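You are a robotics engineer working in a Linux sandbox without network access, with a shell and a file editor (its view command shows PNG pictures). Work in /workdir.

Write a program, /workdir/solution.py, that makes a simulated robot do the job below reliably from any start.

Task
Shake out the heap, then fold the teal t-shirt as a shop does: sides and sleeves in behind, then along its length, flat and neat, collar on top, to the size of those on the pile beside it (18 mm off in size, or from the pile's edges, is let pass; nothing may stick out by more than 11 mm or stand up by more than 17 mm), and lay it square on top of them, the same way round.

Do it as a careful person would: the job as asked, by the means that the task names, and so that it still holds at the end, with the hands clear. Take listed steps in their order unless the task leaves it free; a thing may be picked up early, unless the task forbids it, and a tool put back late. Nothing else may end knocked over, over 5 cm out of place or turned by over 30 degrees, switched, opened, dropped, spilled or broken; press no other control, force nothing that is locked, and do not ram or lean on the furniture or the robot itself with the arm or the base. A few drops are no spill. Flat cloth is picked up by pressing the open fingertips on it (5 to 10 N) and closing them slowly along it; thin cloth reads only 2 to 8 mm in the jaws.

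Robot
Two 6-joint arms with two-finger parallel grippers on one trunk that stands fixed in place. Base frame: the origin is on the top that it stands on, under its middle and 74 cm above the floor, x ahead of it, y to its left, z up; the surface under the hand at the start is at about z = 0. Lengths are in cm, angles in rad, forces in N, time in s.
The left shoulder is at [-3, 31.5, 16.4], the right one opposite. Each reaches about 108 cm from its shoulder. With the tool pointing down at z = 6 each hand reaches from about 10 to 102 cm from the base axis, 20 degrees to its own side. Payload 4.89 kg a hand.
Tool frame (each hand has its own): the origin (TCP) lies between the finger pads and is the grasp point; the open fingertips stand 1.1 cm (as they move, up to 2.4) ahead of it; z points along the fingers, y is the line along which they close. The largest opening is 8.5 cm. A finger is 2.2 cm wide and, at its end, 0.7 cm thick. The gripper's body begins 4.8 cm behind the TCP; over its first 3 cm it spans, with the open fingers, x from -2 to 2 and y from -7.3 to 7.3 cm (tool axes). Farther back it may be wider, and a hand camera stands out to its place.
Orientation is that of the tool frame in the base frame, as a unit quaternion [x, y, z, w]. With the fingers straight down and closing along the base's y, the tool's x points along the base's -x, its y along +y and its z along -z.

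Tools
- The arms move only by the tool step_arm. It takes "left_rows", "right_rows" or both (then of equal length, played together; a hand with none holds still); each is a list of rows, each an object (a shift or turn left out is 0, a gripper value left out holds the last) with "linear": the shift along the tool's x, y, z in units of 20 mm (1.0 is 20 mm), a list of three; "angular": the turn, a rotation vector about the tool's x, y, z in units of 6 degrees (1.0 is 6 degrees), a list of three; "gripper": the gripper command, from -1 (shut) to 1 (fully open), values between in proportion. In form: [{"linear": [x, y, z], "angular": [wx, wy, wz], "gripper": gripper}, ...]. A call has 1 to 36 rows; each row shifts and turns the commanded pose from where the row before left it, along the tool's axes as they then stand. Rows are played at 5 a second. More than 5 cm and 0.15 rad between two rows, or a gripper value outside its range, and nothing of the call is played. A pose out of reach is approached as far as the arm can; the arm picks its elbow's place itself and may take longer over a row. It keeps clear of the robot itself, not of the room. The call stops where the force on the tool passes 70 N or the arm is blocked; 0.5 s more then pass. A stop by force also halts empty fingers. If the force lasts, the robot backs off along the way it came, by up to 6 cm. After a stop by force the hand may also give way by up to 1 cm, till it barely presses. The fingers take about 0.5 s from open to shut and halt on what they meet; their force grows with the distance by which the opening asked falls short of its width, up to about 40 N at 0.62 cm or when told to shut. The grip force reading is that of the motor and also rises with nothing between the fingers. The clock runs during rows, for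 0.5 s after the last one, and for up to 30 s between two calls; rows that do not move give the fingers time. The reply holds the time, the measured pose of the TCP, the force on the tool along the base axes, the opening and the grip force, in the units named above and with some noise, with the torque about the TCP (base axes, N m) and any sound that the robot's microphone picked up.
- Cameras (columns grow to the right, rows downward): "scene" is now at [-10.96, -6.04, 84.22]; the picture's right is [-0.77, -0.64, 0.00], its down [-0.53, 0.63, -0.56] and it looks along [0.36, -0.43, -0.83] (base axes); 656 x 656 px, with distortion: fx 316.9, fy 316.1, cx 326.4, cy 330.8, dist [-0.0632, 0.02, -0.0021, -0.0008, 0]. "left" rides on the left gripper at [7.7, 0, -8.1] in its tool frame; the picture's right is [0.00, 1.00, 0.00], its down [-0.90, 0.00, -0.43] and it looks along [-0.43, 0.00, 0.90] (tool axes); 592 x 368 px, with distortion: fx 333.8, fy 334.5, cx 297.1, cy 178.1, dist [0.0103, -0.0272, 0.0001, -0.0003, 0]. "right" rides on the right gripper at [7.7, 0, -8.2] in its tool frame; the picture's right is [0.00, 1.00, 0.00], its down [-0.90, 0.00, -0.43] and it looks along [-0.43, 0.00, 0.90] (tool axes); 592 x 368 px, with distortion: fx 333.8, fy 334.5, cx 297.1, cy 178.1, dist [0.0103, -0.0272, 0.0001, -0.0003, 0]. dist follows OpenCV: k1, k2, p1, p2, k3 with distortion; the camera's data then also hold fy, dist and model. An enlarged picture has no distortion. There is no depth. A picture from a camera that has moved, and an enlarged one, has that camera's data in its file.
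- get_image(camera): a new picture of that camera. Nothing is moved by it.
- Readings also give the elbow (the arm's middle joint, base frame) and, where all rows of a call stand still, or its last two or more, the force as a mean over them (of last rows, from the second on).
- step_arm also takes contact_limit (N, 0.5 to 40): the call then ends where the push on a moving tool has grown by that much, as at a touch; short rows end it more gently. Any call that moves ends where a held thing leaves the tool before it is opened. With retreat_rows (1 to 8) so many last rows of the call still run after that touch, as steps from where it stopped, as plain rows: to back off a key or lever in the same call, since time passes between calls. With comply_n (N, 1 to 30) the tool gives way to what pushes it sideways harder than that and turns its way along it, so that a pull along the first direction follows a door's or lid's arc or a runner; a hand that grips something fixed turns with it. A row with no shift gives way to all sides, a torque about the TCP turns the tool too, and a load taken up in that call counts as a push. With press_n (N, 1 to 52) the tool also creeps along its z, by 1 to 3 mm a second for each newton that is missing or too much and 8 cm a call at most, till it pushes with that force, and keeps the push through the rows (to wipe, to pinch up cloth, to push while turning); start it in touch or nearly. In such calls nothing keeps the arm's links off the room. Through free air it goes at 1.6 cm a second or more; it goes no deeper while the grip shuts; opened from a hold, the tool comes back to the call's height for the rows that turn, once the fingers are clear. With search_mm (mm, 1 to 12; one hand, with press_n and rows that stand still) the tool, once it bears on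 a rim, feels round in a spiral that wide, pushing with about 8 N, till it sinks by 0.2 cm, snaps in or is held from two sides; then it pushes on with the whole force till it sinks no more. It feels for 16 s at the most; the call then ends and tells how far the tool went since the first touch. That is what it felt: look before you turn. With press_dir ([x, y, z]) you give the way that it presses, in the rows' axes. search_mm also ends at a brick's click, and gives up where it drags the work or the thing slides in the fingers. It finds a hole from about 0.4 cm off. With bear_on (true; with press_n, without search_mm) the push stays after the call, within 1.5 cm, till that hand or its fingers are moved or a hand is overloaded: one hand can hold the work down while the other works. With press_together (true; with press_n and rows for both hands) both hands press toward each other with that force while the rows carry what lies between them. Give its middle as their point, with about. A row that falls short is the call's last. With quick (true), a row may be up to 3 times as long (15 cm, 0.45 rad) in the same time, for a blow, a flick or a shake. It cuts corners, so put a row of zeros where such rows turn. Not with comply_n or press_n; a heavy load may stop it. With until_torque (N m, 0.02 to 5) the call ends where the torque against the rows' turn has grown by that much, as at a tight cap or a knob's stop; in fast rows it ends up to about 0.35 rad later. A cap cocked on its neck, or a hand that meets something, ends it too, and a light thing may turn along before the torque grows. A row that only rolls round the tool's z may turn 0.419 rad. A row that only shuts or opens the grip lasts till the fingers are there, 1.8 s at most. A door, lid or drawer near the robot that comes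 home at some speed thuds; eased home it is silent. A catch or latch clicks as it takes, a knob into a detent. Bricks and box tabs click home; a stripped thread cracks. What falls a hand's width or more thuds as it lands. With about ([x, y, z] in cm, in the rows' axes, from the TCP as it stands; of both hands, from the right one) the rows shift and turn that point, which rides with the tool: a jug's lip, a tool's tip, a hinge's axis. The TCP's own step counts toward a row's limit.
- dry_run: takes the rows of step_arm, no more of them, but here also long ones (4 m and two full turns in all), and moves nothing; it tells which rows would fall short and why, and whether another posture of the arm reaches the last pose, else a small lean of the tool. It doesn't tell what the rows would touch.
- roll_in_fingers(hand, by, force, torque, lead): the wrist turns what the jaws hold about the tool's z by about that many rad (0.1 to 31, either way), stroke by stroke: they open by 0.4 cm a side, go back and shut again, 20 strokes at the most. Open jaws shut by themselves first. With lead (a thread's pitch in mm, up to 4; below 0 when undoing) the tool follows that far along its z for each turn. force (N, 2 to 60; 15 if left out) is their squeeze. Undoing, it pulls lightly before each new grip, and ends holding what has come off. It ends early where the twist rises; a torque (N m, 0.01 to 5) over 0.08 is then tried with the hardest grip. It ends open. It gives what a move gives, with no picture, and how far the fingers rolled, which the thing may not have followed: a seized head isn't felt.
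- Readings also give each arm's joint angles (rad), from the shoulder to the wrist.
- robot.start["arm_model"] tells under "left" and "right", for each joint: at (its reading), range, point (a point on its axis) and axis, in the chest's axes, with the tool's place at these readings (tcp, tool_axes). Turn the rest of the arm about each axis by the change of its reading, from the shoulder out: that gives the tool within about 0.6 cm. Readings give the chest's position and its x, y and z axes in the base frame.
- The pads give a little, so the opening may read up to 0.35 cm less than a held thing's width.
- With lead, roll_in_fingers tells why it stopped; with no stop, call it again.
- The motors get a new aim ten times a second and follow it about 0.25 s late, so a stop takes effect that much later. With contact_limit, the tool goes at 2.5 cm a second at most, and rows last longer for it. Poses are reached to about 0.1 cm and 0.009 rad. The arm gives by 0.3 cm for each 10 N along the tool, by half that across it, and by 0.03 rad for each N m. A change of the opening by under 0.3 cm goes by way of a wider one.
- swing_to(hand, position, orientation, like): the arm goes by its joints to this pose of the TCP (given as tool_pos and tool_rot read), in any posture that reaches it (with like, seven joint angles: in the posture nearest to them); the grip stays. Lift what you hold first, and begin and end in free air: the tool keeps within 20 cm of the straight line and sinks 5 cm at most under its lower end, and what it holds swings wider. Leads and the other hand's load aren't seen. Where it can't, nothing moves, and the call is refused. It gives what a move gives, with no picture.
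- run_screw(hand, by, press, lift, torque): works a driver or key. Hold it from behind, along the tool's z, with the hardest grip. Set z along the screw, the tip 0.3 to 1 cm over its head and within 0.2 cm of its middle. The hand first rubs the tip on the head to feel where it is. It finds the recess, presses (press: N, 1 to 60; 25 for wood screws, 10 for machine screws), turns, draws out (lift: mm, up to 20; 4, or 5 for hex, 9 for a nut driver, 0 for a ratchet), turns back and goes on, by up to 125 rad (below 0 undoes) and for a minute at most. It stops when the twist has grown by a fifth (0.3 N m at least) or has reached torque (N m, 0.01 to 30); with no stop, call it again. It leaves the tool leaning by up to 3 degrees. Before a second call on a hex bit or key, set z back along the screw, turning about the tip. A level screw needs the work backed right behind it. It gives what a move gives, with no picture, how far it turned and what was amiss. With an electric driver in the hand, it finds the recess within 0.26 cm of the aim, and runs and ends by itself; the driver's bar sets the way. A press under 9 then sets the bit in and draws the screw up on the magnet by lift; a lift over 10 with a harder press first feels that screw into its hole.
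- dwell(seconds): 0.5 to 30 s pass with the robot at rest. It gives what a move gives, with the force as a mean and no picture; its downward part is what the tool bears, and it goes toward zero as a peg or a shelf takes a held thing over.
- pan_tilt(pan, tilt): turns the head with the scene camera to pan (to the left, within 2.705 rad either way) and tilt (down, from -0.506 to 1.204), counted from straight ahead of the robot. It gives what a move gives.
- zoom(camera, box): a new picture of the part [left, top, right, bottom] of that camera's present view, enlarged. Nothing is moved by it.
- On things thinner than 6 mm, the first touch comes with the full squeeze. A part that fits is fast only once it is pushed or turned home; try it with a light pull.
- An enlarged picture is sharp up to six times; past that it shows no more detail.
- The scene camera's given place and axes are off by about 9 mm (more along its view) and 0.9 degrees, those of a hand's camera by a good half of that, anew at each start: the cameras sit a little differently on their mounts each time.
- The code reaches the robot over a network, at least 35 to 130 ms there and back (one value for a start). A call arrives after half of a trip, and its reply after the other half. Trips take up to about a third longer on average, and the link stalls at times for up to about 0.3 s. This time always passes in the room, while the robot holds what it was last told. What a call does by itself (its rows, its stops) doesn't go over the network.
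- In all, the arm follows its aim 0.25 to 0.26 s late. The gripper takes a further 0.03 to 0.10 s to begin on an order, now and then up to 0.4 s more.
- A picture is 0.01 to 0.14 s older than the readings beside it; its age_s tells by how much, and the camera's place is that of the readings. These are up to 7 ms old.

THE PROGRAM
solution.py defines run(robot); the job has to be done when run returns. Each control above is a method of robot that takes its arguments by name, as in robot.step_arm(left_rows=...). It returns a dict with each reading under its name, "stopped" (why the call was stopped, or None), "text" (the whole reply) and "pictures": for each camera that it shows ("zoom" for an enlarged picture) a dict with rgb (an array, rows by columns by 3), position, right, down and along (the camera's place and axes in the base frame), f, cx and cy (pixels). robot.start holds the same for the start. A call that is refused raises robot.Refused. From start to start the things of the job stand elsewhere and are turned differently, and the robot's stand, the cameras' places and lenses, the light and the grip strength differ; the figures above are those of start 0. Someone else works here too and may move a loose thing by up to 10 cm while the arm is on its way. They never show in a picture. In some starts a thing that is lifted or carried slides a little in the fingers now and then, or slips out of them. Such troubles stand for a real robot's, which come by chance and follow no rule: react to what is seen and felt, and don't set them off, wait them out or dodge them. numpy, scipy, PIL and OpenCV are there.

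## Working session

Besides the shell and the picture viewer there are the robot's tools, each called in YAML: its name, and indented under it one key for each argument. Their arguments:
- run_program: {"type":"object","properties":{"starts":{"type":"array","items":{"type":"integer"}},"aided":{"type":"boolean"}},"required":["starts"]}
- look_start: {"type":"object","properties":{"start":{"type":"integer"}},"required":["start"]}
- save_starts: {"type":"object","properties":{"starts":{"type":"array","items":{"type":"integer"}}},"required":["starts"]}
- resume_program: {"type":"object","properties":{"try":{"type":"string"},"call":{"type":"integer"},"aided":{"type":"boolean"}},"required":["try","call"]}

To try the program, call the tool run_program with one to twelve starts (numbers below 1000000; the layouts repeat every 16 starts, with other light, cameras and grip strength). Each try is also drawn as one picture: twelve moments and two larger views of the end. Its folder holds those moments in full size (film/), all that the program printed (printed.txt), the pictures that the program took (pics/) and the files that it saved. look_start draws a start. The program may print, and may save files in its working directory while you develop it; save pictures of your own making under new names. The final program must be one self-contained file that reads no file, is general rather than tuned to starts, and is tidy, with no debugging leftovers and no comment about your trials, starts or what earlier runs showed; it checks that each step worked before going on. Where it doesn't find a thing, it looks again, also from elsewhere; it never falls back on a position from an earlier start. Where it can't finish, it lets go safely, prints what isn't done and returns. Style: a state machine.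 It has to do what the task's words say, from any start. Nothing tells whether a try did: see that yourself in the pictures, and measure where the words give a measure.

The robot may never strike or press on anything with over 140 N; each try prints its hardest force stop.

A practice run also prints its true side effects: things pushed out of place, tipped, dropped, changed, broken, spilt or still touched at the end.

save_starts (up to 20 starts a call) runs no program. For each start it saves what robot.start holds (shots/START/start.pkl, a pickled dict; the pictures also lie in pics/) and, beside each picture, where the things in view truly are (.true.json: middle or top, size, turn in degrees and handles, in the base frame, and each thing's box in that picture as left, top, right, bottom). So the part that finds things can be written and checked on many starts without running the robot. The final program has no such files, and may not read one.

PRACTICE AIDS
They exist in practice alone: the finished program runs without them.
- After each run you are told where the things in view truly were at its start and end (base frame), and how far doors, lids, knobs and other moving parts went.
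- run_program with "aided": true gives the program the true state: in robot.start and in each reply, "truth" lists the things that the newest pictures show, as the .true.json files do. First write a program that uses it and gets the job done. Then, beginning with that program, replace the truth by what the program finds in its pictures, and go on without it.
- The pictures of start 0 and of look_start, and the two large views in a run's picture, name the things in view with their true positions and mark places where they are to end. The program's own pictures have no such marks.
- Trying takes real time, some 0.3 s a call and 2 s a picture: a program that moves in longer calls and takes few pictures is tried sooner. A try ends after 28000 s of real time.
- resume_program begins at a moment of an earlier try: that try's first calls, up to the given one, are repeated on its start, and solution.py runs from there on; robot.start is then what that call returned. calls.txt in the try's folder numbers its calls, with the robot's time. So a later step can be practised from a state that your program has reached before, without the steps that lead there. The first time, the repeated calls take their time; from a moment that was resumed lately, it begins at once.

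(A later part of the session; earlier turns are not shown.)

```bash
cd /workdir; ls; ls dev runs; wc -l dev/*.py; cat dev/p0_head.py
```

```text
dev
pics
runs
shots
solution.py
start0
dev:
arm.py
dbg.py
e1.py
e2.py
e3.py
e4.py
e5.py
e6.py
e7.py
e8.py
fold.py
lib0.py
lib1.py
m6.py
m7.py
m8.py
mock.py
mont.py
overs.py
p0_head.py
shape.py
tools.py
topview.py
unfold.py
vis_old.py

runs:
002_start1
003_start0
004_start0
005_start1
005_start10
005_start11
005_start13
005_start4
005_start5
006_start13
006_start3
006_start5
006_start9
007_start13
007_start3
007_start5
007_start9
008_start13
009_start13
010_start13
   35 dev/arm.py
   28 dev/dbg.py
   14 dev/e1.py
   17 dev/e2.py
   12 dev/e3.py
   49 dev/e4.py
   12 dev/e5.py
    8 dev/e6.py
  109 dev/e7.py
  108 dev/e8.py
   70 dev/fold.py
   77 dev/lib0.py
  104 dev/lib1.py
   13 dev/m6.py
   25 dev/m7.py
   27 dev/m8.py
   27 dev/mock.py
   22 dev/mont.py
    8 dev/overs.py
  147 dev/p0_head.py
   91 dev/shape.py
   31 dev/tools.py
    7 dev/topview.py
  112 dev/unfold.py
  115 dev/vis_old.py
 1268 total
import cv2
import numpy as np
from scipy import ndimage, optimize
from scipy.spatial.transform import Rotation

HANDS = ("left", "right")
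SIDE = {"left": 1, "right": -1}
OTHER = {"left": "right", "right": "left"}
DOWN = np.diag([-1.0, 1.0, -1.0])
TIP = 2.4
OPEN = 8.5
X, Y = np.eye(2)


class Setback(Exception):
    """A step went wrong in a way that letting go and looking again may mend."""


def unit(v):
    v = np.asarray(v, float)
    return v / max(np.linalg.norm(v), 1e-9)


def turned(xy, angle):
    c, s = np.cos(angle), np.sin(angle)
    return np.stack([c * xy[..., 0] - s * xy[..., 1], s * xy[..., 0] + c * xy[..., 1]], -1)


def left_of(d):
    return np.array([-d[1], d[0]])


def heading(d):
    return np.degrees(np.arctan2(d[1], d[0]))


def toward(degrees):
    return turned(X, np.radians(degrees))


def nearest(angle, wanted, period=360):
    return wanted + (angle - wanted + period / 2) % period - period / 2


def jaw_yaw(d, wanted):
    """The yaw nearest to the wanted one at which the jaws close along d."""
    return nearest(heading(d) - 90, wanted, 180)


def pose(xy, z, yaw=0.0, lean=(0.0, 0.0)):
    """Place of the shut fingertips, yaw, and the way that the gripper's body leans (degrees)."""
    return np.array([*xy, z, yaw, *lean], float)


def shifted(p, xy=(0.0, 0.0), z=0.0):
    return p + pose(xy, z)


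def tool_frame(p):
    swing = Rotation.from_rotvec(np.radians([-p[5], p[4], 0]))
    axes = (swing * Rotation.from_euler("z", p[3], degrees=True)).as_matrix() @ DOWN
    return p[:3] - TIP * axes[:, 2], axes


class Arms:
    """Keeps the commanded poses, gathers rows for both hands and plays them."""

    def __init__(self, robot):
        self.robot = robot
        self.reading = robot.start
        self.rows = []
        self.at = {h: self.measured(h) for h in HANDS}

    def measured(self, hand):
        axes = Rotation.from_quat(self.reading[hand + "_tool_rot"]).as_matrix()
        up = -axes[:, 2]
        lean = unit(up[:2]) * np.degrees(np.arccos(np.clip(up[2], -1, 1)))
        level = tool_frame(pose((0, 0), 0, 0, lean))[1].T @ axes
        joints = np.degrees(self.reading[hand + "_joint angles"])
        yaw = nearest(-heading(level[:2, 0]), joints[0] - joints[-1])
        return np.r_[self.reading[hand + "_tool_pos"] - TIP * up, yaw, lean]

    def call(self, name, **arguments):
        reply = getattr(self.robot, name)(**arguments)
        if "left_tool_pos" in reply:
            self.reading = reply
        return reply

    def to(self, goals=None, grip=None, step=4.5, turn=0.135, rows=1):
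        """Queues a straight move. grip maps a hand to an opening, or to a first and a last one."""
        goals = goals or {}
        for hand, goal in goals.items():
            change = goal - self.at[hand]
            angle = np.radians(np.linalg.norm(change[3:]))
            way = np.linalg.norm(change[:3]) + TIP * np.radians(np.linalg.norm(change[4:]))
            rows = max(rows, int(np.ceil(way / step)), int(np.ceil(angle / turn)))
        start = dict(self.at)
        for k in range(1, rows + 1):
            row = {h: {} for h in {*goals, *(grip or ())}}
            for hand, goal in goals.items():
                place, axes = tool_frame(self.at[hand])
                self.at[hand] = start[hand] + (goal - start[hand]) * k / rows
                new_place, new_axes = tool_frame(self.at[hand])
                row[hand]["linear"] = (axes.T @ (new_place - place) / 2).tolist()
                row[hand]["angular"] = (Rotation.from_matrix(axes.T @ new_axes).as_rotvec(degrees=True) / 6).tolist()
            for hand, width in (grip or {}).items():
                first, last = np.broadcast_to(width, 2)
                row[hand]["gripper"] = float(2 * (first + (last - first) * k / rows) / OPEN - 1)
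            self.rows.append(row)
        return self

    def fast(self, goals, grip=None):
        return self.to(goals, grip, step=12, turn=0.33)

    def by(self, hands, xy=(0.0, 0.0), z=0.0, **options):
        return self.to({h: shifted(self.at[h], xy[h] if isinstance(xy, dict) else xy, z) for h in hands}, **options)

    def wait(self, rows=1):
        return self.to(rows=rows)

    def go(self, **options):
        """Plays the queued rows; raises Setback unless the hands arrive or a touch was asked for."""
        rows, self.rows = self.rows, []
        hands = [h for h in HANDS if any(h in row for row in rows)] or ["left"]
        feeling = "press_n" in options or "contact_limit" in options
        if not feeling:
            options["quick"] = any(np.linalg.norm(r.get("linear", 0)) > 2.45 or np.linalg.norm(r.get("angular", 0)) > 1.4
                                   for row in rows for r in row.values())
        for first in range(0, len(rows), 36):
            part = {h + "_rows": [row.get(h, {}) for row in rows[first:first + 36]] for h in hands}
            reply = self.call("step_arm", **part, **options)
            short = "out of reach" in reply["text"]
            if reply["stopped"] or short:
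                break
        off = max(np.linalg.norm(self.measured(h)[:3] - self.at[h][:3]) for h in hands)
        if reply["stopped"] or short or off > 1.5:
            self.at.update({h: self.measured(h) for h in hands})
            if not feeling and (reply["stopped"] or off > 1.5):
                raise Setback(reply["stopped"] or "a hand did not get where it was sent")
        elif feeling:
            for hand in hands:
                self.at[hand][:3] = self.measured(hand)[:3]

    def picture(self, camera, box=None):
        if box is None:
            return self.call("get_image", camera=camera)["pictures"][camera]
        return self.call("zoom", camera=camera, box=[int(b) for b in box])["pictures"]["zoom"]
```

```bash
cd /workdir; cat dev/dbg.py; cat dev/vis_old.py; cat dev/e8.py; cat dev/m8.py
```

```text
# ---- development aids
import time, pickle, sys
np.set_printoptions(precision=2, suppress=True, linewidth=200)
_D=dict(log=None,n=0,t0=time.time(),calls=0)
def log(*a):
    if _D['log'] is None: _D['log']=open('log.txt','w')
    print(*a,file=_D['log'],flush=True)
_call=Arms.call
def _logged(s,name,**k):
    o=_call(s,name,**k); _D['calls']+=1
    fr=sys._getframe(1); names=[]
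    while fr and len(names)<2:
        if fr.f_code.co_name not in('go','picture','<lambda>','<dictcomp>','<listcomp>','snap'): names.append(fr.f_code.co_name)
        fr=fr.f_back
    tag='<'.join(names); f=lambda v:' '.join('%.1f'%x for x in v); r=s.reading
    if name in('get_image','zoom'):
        p=o['pictures']['zoom' if name=='zoom' else k['camera']]; _D['n']+=1; nm='%03d_%s_%s'%(_D['n'],_D.pop('name',names[0]),k['camera'][0])
        cv2.imwrite(nm+'.png',p['rgb'][...,::-1]); pickle.dump({**p,'truth':o.get('truth'),'read':{a:v for a,v in r.items() if a not in('pictures','arm_model')}},open(nm+'.pkl','wb'))
    else:
        log('#%d'%_D['calls'],tag,'t',r['time_s'],'r%.0f'%(time.time()-_D['t0']),*[f"| {f(s.measured(h)[:3])} F {f(r[h+'_force'])} o{r[h+'_opening']} g{r[h+'_grip_force']:.0f}" for h in HANDS if name!='step_arm' or h+'_rows' in k])
        for l in o['text'].split('\n'):
            if not l.startswith(('left_','right_','chest','head','time','left joints allow','right joints allow')) and l.strip(): log('    !',l[:220])
    return o
Arms.call=_logged
def snap(arms,name,camera,box=None):
    _D['name']=name; return arms.picture(camera,box)
def project(p,P):
    P=np.asarray(P,float)-p['position']; z=P@p['along']; x=P@p['right']/z; y=P@p['down']/z
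    if p.get('dist') is not None:
        k1,k2,p1,p2,k3=p['dist']; r=x*x+y*y; c=1+k1*r+k2*r*r+k3*r**3
        x,y=x*c+2*p1*x*y+p2*(r+2*x*x),y*c+p1*(r+2*y*y)+2*p2*x*y
    return np.stack([p['f']*x+p['cx'],p.get('fy',p['f'])*y+p['cy']],-1)
def rays(p,uv):
    uv=np.asarray(uv,float).reshape(-1,1,2)
    K=np.array([[p['f'],0,p['cx']],[0,p.get('fy',p['f']),p['cy']],[0,0,1]])
    d=p.get('dist'); n=cv2.undistortPoints(uv,K,None if d is None else np.array(d,float)).reshape(-1,2)
    return n[:,:1]*p['right']+n[:,1:]*p['down']+p['along']
def onplane(p,uv,z=0,ax=2):
    d=rays(p,uv); return p['position']+d*((z-p['position'][ax])/d[:,ax])[:,None]
def chroma(rgb,sig=0.8):
    im=cv2.GaussianBlur(rgb.astype(np.float32),(0,0),sig)+2
    return np.log(im[...,0]/im[...,1]),np.log(im[...,2]/im[...,1])
def teal(rgb):
    lr,lb=chroma(rgb); core=((lr+lb<-0.46)&(lr<-0.3)).astype(np.uint8)
    core=cv2.morphologyEx(core,cv2.MORPH_OPEN,np.ones((3,3),np.uint8))
    n,lab,st,_=cv2.connectedComponentsWithStats(core)
    if n<2: return core>0
    big=np.isin(lab,1+np.flatnonzero(st[1:,4]>0.08*st[1:,4].max())).astype(np.uint8)
    return (cv2.dilate(big,np.ones((5,5),np.uint8))>0)&(lr<-0.15)
def pix(mask): v,u=np.nonzero(mask); return np.stack([u,v],1)
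from scipy import ndimage, optimize
# ---- plan views of the table
class Plan:
    def __init__(s,x0,x1,y0,y1,res):
        s.o=np.array([x0,y0],float); s.res=res
        X,Y=np.meshgrid(np.arange(x0,x1,res),np.arange(y0,y1,res),indexing='ij'); s.xy=np.stack([X,Y],-1)
    def view(s,p,z):
        P=np.dstack([s.xy,np.full(s.xy.shape[:2],z)]); uv=project(p,P).astype(np.float32); d=P-p['position']
        uv[d@p['along']<0.5*np.linalg.norm(d,axis=-1)]=-9
        return cv2.remap(p['rgb'],uv[...,0],uv[...,1],cv2.INTER_LINEAR)
    def at(s,field,xy):
        ij=(np.asarray(xy)-s.o)/s.res
        return ndimage.map_coordinates(field,np.moveaxis(ij,-1,0),order=1,mode='nearest')
    def sdf(s,mask):
        m=mask.astype(np.uint8); dt=lambda a:cv2.distanceTransform(a,cv2.DIST_L2,cv2.DIST_MASK_PRECISE)
        return np.where(mask,0.5-dt(m),dt(1-m)-0.5)*s.res
    def contour(s,mask):
        c=max(cv2.findContours(mask.astype(np.uint8),cv2.RETR_EXTERNAL,cv2.CHAIN_APPROX_NONE)[0],key=cv2.contourArea)
        return c[:,0,::-1]*s.res+s.o
def classify(rgb):
    "shirt (with its print) and bare table"
    lr,lb=chroma(rgb); m=teal(rgb); v=cv2.GaussianBlur(rgb.astype(np.float32),(0,0),0.8)[...,1]
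    if not m.any(): return m,(lr>0.1)&(lb<-0.22),m
    yellow=(lb<-0.62)&(lr<0.42)&(lr>-0.05)&(v>1.15*np.median(v[m]))
    yellow=cv2.morphologyEx(yellow.astype(np.uint8),cv2.MORPH_OPEN,np.ones((3,3),np.uint8))
    n,lab=cv2.connectedComponents(yellow); near=cv2.dilate(m.astype(np.uint8),np.ones((7,7),np.uint8))>0
    yellow=np.isin(lab,np.unique(lab[near&(lab>0)]))
    bright=v>1.2*np.median(v[m])
    m=ndimage.binary_fill_holes(cv2.morphologyEx((m|yellow).astype(np.uint8),cv2.MORPH_CLOSE,np.ones((5,5),np.uint8)))
    yellow|=(cv2.erode(m.astype(np.uint8),np.ones((7,7),np.uint8))>0)&bright&(lr>-0.2)
    return m,(lr>0.1)&(lb<-0.22)&~m,yellow
class Sight:
    def __init__(s,plan,p,z=0.5):
        s.plan=plan; s.rgb=plan.view(p,z); s.mask,s.wood,s.yellow=classify(s.rgb)
        s.area=s.mask.sum()*plan.res**2
        if s.area<5: return
        s.sd=plan.sdf(s.mask); s.free=-plan.sdf(s.wood)
        c=plan.contour(s.mask); s.outline=c; s.edge=c[plan.at(s.free,c)>-0.9]
        s.centre=plan.xy[s.mask].mean(0); s.planet=plan.xy[s.yellow].mean(0) if s.yellow.sum()*plan.res**2>1.5 else None
# ---- the shirt's pattern: u across, v from the hem up
HALF=np.array([[17.8,0],[17.8,29.0],[21.6,27.8],[26.6,37.8],[6.0,46.0]])
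PATTERN=np.vstack([HALF,[[0,44.8]],HALF[::-1]*[-1,1]])-[0,23]
def resample(poly,step):
    out=[]
    for a,b in zip(poly,np.roll(poly,-1,0)):
        n=max(1,int(round(np.linalg.norm(b-a)/step))); out+=[a+(b-a)*k/n for k in range(n)]
    return np.array(out)
PGRID=Plan(-70,70,-70,70,0.2)
_m=np.zeros(PGRID.xy.shape[:2],np.uint8); cv2.fillPoly(_m,[np.round((PATTERN-PGRID.o)[:,::-1]/PGRID.res*16).astype(np.int32)],1,shift=4)
PSD=PGRID.sdf(_m>0); PRIM=resample(PATTERN,3.0)
def turn(xy,a):
    c,s=np.cos(a),np.sin(a); return np.stack([c*xy[...,0]-s*xy[...,1],s*xy[...,0]+c*xy[...,1]],-1)
def place(q,uv):
    "where pattern points lie for q = x, y, turn, fold normal's angle, fold offset; and their depth on the kept side"
    q=np.asarray(q)[...,None,:]; w=turn(uv,q[...,2])+q[...,:2]; n=np.stack([np.cos(q[...,3]),np.sin(q[...,3])],-1)
    d=(w*n).sum(-1)-q[...,4]; return w-2*np.minimum(d,0)[...,None]*n,d
def layers(q,xy):
    "distance of table points to the kept part, the folded part and the fold"
    q=np.asarray(q)[...,None,:]; n=np.stack([np.cos(q[...,3]),np.sin(q[...,3])],-1); d=(xy*n).sum(-1)-q[...,4]
    f=lambda w:PGRID.at(PSD,turn(w-q[...,:2],-q[...,2]))
    return f(xy+0*n),f(xy-2*d[...,None]*n),d
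ROLL=0.8; PLANET=np.array([[0,7.0]])
def misfit(q,S,edge):
    a,b,d=layers(q,edge); w,dd=place(q,PRIM)
    out=np.where(S.plan.at(S.free,w)>-1.5,np.maximum(S.plan.at(S.sd,w),0),0)*(abs(dd)>1.5)
    parts=[np.maximum(np.minimum(a,b),ROLL-d),out]
    if S.planet is not None:
        far=np.linalg.norm(place(q,PLANET)[0]-S.planet,axis=-1); parts.append(np.repeat(np.maximum(far-4.5,0),len(edge)//8,-1))
    return np.concatenate(parts,-1)
def cost(r): return np.mean(np.sqrt(1+np.minimum(r*r,64))-1,-1)
def fit_shirt(S):
    edge=S.edge[np.linspace(0,len(S.edge)-1,110).astype(int)]; few=edge[::3]
    hull=cv2.approxPolyDP(cv2.convexHull(S.outline.astype(np.float32)),1.2,True)[:,0].astype(float)
    sides=sorted(zip(hull,np.roll(hull,-1,0)),key=lambda e:-np.linalg.norm(e[1]-e[0]))[:3]
    fits=[]
    def refine(q,free):
        r=optimize.least_squares(lambda x:misfit(np.r_[x,q[free:]],S,edge),q[:free],loss='soft_l1',x_scale=[1,1,.04,.04,1][:free],diff_step=None,max_nfev=25,jac=lambda x:jac(np.r_[x,q[free:]],free))
        q=np.r_[r.x,q[free:]]; fits.append((cost(misfit(q,S,edge))+(0.02 if free>3 else 0),q))
    def jac(q,free):
        h=np.array([.1,.1,.004,.002,.1]); D=np.diag(h)[:free]; r=misfit(np.vstack([q+D,q-D]),S,edge)
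        return ((r[:free]-r[free:])/(2*h[:free,None])).T
    ang=np.radians(np.arange(0,360,12))
    Q=np.array([[*S.centre,a,0,-200] for a in ang]); 
    for k in np.argsort(cost(misfit(Q,S,few)))[:2]: refine(Q[k],3)
    for a,b in sides:
        t=unit(b-a); n=np.array([-t[1],t[0]]); n*=np.sign(n@(S.centre-a)); m=S.centre-n*(n@(S.centre-a))
        Q=np.array([[*(m+t*i+n*j),c,np.arctan2(n[1],n[0]),n@a-ROLL] for i in np.arange(-9,10,3) for j in np.arange(0,25,3) for c in ang])
        c=cost(misfit(Q,S,few)); took=[]
        for k in np.argsort(c)[:60]:
            if len(took)<4 and all(abs((Q[k,2]-Q[j,2]+np.pi)%(2*np.pi)-np.pi)>0.3 for j in took): took.append(k); refine(Q[k],5)
    fits.sort(key=lambda f:f[0]); return fits
TABLE=Plan(2,70,-48,48,0.25)
PARK={h:pose((46,SIDE[h]*30),42) for h in HANDS}
def every(hs,v): return {h:v for h in hs}
def park(a): a.fast(PARK).go()
def overview(a,name): return Sight(TABLE,snap(a,name,'scene',[130,150,530,480]))
def fine(a,name): return snap(a,name,'scene',[220,200,440,440])
def aim(a,h,S,xy):
    plan=Plan(xy[0]-13,xy[0]+13,xy[1]-13,xy[1]+13,0.15); N=Sight(plan,a.picture(h),0.5)
    pts=S.edge[np.linalg.norm(S.edge-xy,axis=1)<7.5]
    if N.area<5 or len(pts)<10: return np.zeros(2)
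    D=Plan(-4,4.01,-4,4.01,0.2).xy.reshape(-1,2); P=pts[::2]+D[:,None]
    c=np.minimum(abs(plan.at(N.sd,P)),1.2).mean(1)+0.01*np.linalg.norm(D,axis=1)
    log('  aim',h,D[c.argmin()],'%.2f'%c.min()); return D[c.argmin()]
def arc(a,start,end,z1,n=12):
    p0={h:a.at[h].copy() for h in start}
    for k in range(1,n+1):
        s=k/n; T={}
        for h in start:
            r=np.linalg.norm(end[h]-start[h])/2
            T[h]=pose(p0[h][:2]+(end[h]-p0[h][:2])*(0.7*s+0.15*(1-np.cos(np.pi*s))),p0[h][2]+(z1[h]-p0[h][2])*s+0.78*r*np.sin(np.pi*s)**1.2,p0[h][3])
        a.to(T,step=15)
def fit_flat(S):
    best=None
    for c,q in fit_shirt(S)[:1]:
        x=q[:3].copy()
        for it in range(3):
            uv=turn(S.edge-x[:2],-x[2]); P=S.edge[((uv[:,1]<3)&(uv[:,1]>-19))|((uv[:,1]>17)&(abs(uv[:,0])<14))]
            x=optimize.least_squares(lambda x:PGRID.at(PSD,turn(P-x[:2],-x[2])),x,loss='soft_l1',f_scale=0.3,diff_step=None,jac='3-point',x_scale=[1,1,.05]).x
    V=turn(Y,x[2]); return x[:2],V
def reach(S,c,d,t,at):
    P=S.outline[abs((S.outline-c)@t-at)<1.1]; return c+t*at+d*((P-c)@d).max()
def box(S,V):
    "centre, axis, width, length of a folded piece"
    for it in range(2):
        U=left_of(V); u=S.outline@U; v=S.outline@V; m=(v>np.percentile(v,20))&(v<np.percentile(v,70)); mid=(u.min()+u.max())/2
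        k=[np.polyfit(v[m&(s*(u-mid)>6)]-v.mean(),u[m&(s*(u-mid)>6)],1) for s in(1,-1)]
        V=unit(V+U*(k[0][0]+k[1][0])/2)
    log('box',V,'w %.1f'%(k[0][1]-k[1][1]),'l %.1f'%np.ptp(v),'taper %.3f'%(k[0][0]-k[1][0]))
    return U*(k[0][1]+k[1][1])/2+left_of(-U)*(v.min()+v.max())/2,V,k[0][1]-k[1][1],np.ptp(v)

def edge_pinch(a,spots,S,e=2.5,gap=1.0,force=7,z=0.3,tilt=0,quick=False):
    hs=list(spots)
    a.fast({h:pose(xy,14,y) for h,(xy,o,y) in spots.items()},every(hs,OPEN)).go()
    at={h:xy+aim(a,h,S,xy) for h,(xy,o,y) in spots.items()}; w=e+gap
    a.to({h:pose(at[h]+(w/2-e)*o,3.5,y,o*tilt) for h,(xy,o,y) in spots.items()},every(hs,w)).by(hs,z=z-3.5,step=2).go()
    a.by(hs,rows=2)
    if quick: a.by(hs,{h:-(w-0.3)/2*spots[h][1] for h in hs},grip=every(hs,0),rows=2).by(hs)
    else: a.by(hs,{h:-(w-0.5)/2*spots[h][1] for h in hs},grip=every(hs,(w,0)),rows=5).by(hs)
    a.go(press_n=force)
    weak=[h for h in hs if a.reading[h+'_grip_force']<15]
    if weak: a.by(hs,z=0.2,grip={h:a.reading[h+'_opening']+0.35 for h in weak}).by(hs,z=0.2,grip=every(weak,0),rows=2).go()
    return at
def release(a,ahead,comb=3.5,w=3.0):
    hs=list(ahead); a.go()
    a.by(hs,{h:w/2*ahead[h] for h in hs},grip=every(hs,(0.6,w)),rows=3).wait().by(hs,{h:comb*ahead[h] for h in hs},rows=2).by(hs,z=8).go()
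def side_fold(a,S,c,V,h,z1,e=2.5,quick=False):
    out=left_of(V); out=out*np.sign(out[1])*SIDE[h]
    vs=((S.outline-c)@V)[((S.outline-c)@(out+0.3*V)).argmax()]-1.8
    P=sorted([reach(S,c,out,V,-19),reach(S,c,out,V,vs)],key=lambda p:p[0])
    spots={h:(P[0],out,jaw_yaw(out,-SIDE[h]*180)),OTHER[h]:(P[1],out,jaw_yaw(out,0))}; log(spots)
    at=edge_pinch(a,spots,S,e,quick=quick)
    start={k:at[k]-e*out for k in at}; end={k:start[k]-2*out*((spots[k][0]-c)@out-e-(10.2 if k==h else 10.6)) for k in at}
    arc(a,start,end,{h:1.2,OTHER[h]:z1},10); release(a,every(HANDS,-out))
    a.fast({k:pose(a.at[k][:2]+[0 if k!=h else 8,SIDE[k]*14],28,spots[k][2]/2) for k in HANDS}); park(a)
def length_fold(a,S,V,e=2.5):
    c,V,w,l=box(S,V); L=left_of(V); L=L*np.sign(L[1]); ed=lambda v:[(reach(S,c,s*L,V,v)-c)@L*s for s in(1,-1)]
    (l0,r0),(l1,r1)=ed(-l/2+4),ed(l/2-7); log('edges',l0,r0,l1,r1)
    spots={h:(reach(S,c,-V,L,u),-V,jaw_yaw(V,-SIDE[h]*90)) for h,u in(('left',l0-2.0),('right',2.0-r0))}; log(spots)
    at=edge_pinch(a,spots,S,e,z=0.5,quick=True); side=L*((l1-r1)-(l0-r0))/2
    top=np.mean([(reach(S,c,V,L,(l1-r1)/2+s*8.6)-c)@V for s in(1,-1)]); log('shoulders',top,l/2)
    start={k:at[k]+e*V for k in at}; end={k:start[k]+side+V*(top-0.5-(spots[k][0]-c)@V-2*e) for k in at}
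    arc(a,start,end,every(HANDS,2.2),12); release(a,every(HANDS,V)); park(a)
def pile_now(a):
    T={t['name'].split()[1]:t for t in a.call('get_image',camera='right')['truth']}; log({k:(t['centre'],t.get('yaw'),t.get('top_z'),t.get('corners')) for k,t in T.items()})
    return np.array([*T['orange']['centre'][:2],T['orange']['yaw']+90])
def look_at(a,p): a.fast({'right':pose(p[:2]+[2,0],30,0,(22,0))}).go(); return pile_now(a)
def push(a,path,face,yaw,lean):
    half=(12.2 if face%180==0 else 10.75)+1.1
    def at(p,back=0,z=-0.7):
        n=toward(p[2]+face); return pose(p[:2]-n*(half+back+1.3*np.sin(np.radians(-lean))),z,yaw+p[2],-n*lean)
    a.fast({'right':at(path[0],2.2,12)},{'right':OPEN}).to({'right':at(path[0],2.2)}).go()
    for p in path: a.to({'right':at(p)},step=2.4)
    a.go(); a.to({'right':at(path[-1],2.5)}).to({'right':at(path[-1],3,13)}).go()
def carry(a,S,V,pile,e=3.0):
    c,V,w,l=box(S,V); L=left_of(V); L=L*np.sign(L[1]); ed=[(reach(S,c,s*L,V,l/2-6)-c)@L*s for s in(1,-1)]
    spots={h:(reach(S,c,V,L,u),V,jaw_yaw(V,-SIDE[h]*90)) for h,u in(('left',ed[0]-2.0),('right',2.0-ed[1]))}; log(spots)
    edge_pinch(a,spots,S,e,z=0.8,tilt=7); snap(a,'held','left'); snap(a,'held','right')
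    m=(a.at['left'][:2]+a.at['right'][:2])/2; half=(a.at['left'][:2]-a.at['right'][:2])/2
    def both(m,z,rot): return {h:pose(m+SIDE[h]*turn(half,np.radians(rot)),z,spots[h][2]+rot) for h in HANDS}
    H=np.mean([(spots[h][0]-c)@V for h in HANDS])+l/2-e; D=-toward(pile[2]); rot=nearest(heading(D)-heading(-V),0); log('H',H,'rot',rot)
    a.to(both(m-V*H*0.35,H*0.6,0)).to(both(m-V*H*0.8,H+8,0)).go(); snap(a,'hang','scene',[200,150,460,440])
    goal=pile[:2]+D*(H-l/2); m0=goal-D*(H-0.7)
    a.to(both(m0,H+8,rot)).wait(2).go(); snap(a,'turned','scene',[300,150,560,440])
    a.to(both(m0,H+4.1,rot))
    for s in np.linspace(0,1,9)[1:]: a.to(both(m0+(goal-m0)*s,4.1+1.8+(H-1.8)*(1-s**1.5),rot),step=8)
    release(a,every(HANDS,D)); a.fast({h:shifted(a.at[h],(8,SIDE[h]*4),16) for h in HANDS}); a.fast({'left':PARK['left']})
def run(robot):
    a=Arms(robot); park(a)
    S=overview(a,'flat'); c,V=fit_flat(S); log(c,V)
    side_fold(a,S,c,V,'right',1.4,quick=True); fine(a,'side1'); S=overview(a,'o')
    side_fold(a,S,c,V,'left',2.2,quick=True); fine(a,'side2'); S=overview(a,'o')
    length_fold(a,S,V); fine(a,'len')
    home=look_at(a,np.array([20,-62.])); D=toward(home[2]); way=[home,home+[*(D*7),0],np.array([42,home[1]+7,0])]
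    push(a,way,0,0,25); p=look_at(a,way[-1])
    push(a,[p,np.array([42,-27,0])],90,-90,-5); p=look_at(a,np.array([42,-27])); park(a); S=overview(a,'o')
    carry(a,S,V,p); p=look_at(a,p); snap(a,'laid','right')
    push(a,[p,way[-1]],-90,-90,25); p=look_at(a,way[-1])
    push(a,[p,way[1]-[0,1,0],home-[0,1,0]],180,-180,25); a.fast({'right':pose(home[:2]+[8,0],24,-90,(10,0))}); p=look_at(a,home+[3,0,0]); snap(a,'end','right')
import os; os.makedirs('/tmp/mk',exist_ok=True); os.chdir('/tmp/mk')
exec(open('/workdir/dev/mock.py').read()); exec(open('/workdir/solution.py').read())
ld=lambda f:pickle.load(open('/workdir/runs/008_start13/'+f+'.pkl','rb'))
seq=[ld(f) for f in('01_flat','09_side1','17_side2','25_len','25_len')]; st=dict(seq[0]['read'],text='',stopped=None); k=[-1]
def pics(cam,box):
    if box==[130,150,530,480]: k[0]+=1
    if k[0]==9 and cam=='scene':
        p=dict(seq[4]); r=Rot.from_euler('z',0,degrees=True).as_matrix()
        for n in('right','down','along'): p[n]=r@p[n]
        p['position']=r@(np.array(p['position'])-[43,2,0])+[46,-14,0]; return p
    return seq[max(k[0],0)] if cam=='scene' else dict(ld('02_aim'),rgb=np.zeros((368,592,3),np.uint8))
M=Mock(st,pics); M.o['truth']=[{'name':'folded orange t','centre':[17.6,-60.3,3],'yaw':-82}]
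exec(open('/workdir/dev/arm.py').read(),G:={})
_out=M.out; Q={'left':G['L'].at.copy(),'right':G['Rr'].at.copy()}; done=[0]
def out():
    for T in M.trace[done[0]:]:
        for A in(G['L'],G['Rr']):
            Q[A.h],e=A.track([T[A.h]],Q[A.h])
            if e>0.3: log('IK',A.h,T[A.h][0],Q[A.h],e)
    done[0]=len(M.trace)
    for h in Q: M.o[h+'_joint angles']=list(np.insert(Q[h],2,0))
    return _out()
M.out=out
_P=iter([[17.6,-60.3,8],[42,-53,0],[42,-27,0],[42,-27,0],[42,-53,0],[17.6,-60.3,8]])
def pile_now(a): return np.array(next(_P),float)
try: run(M)
finally: print(open('log.txt').read())
```

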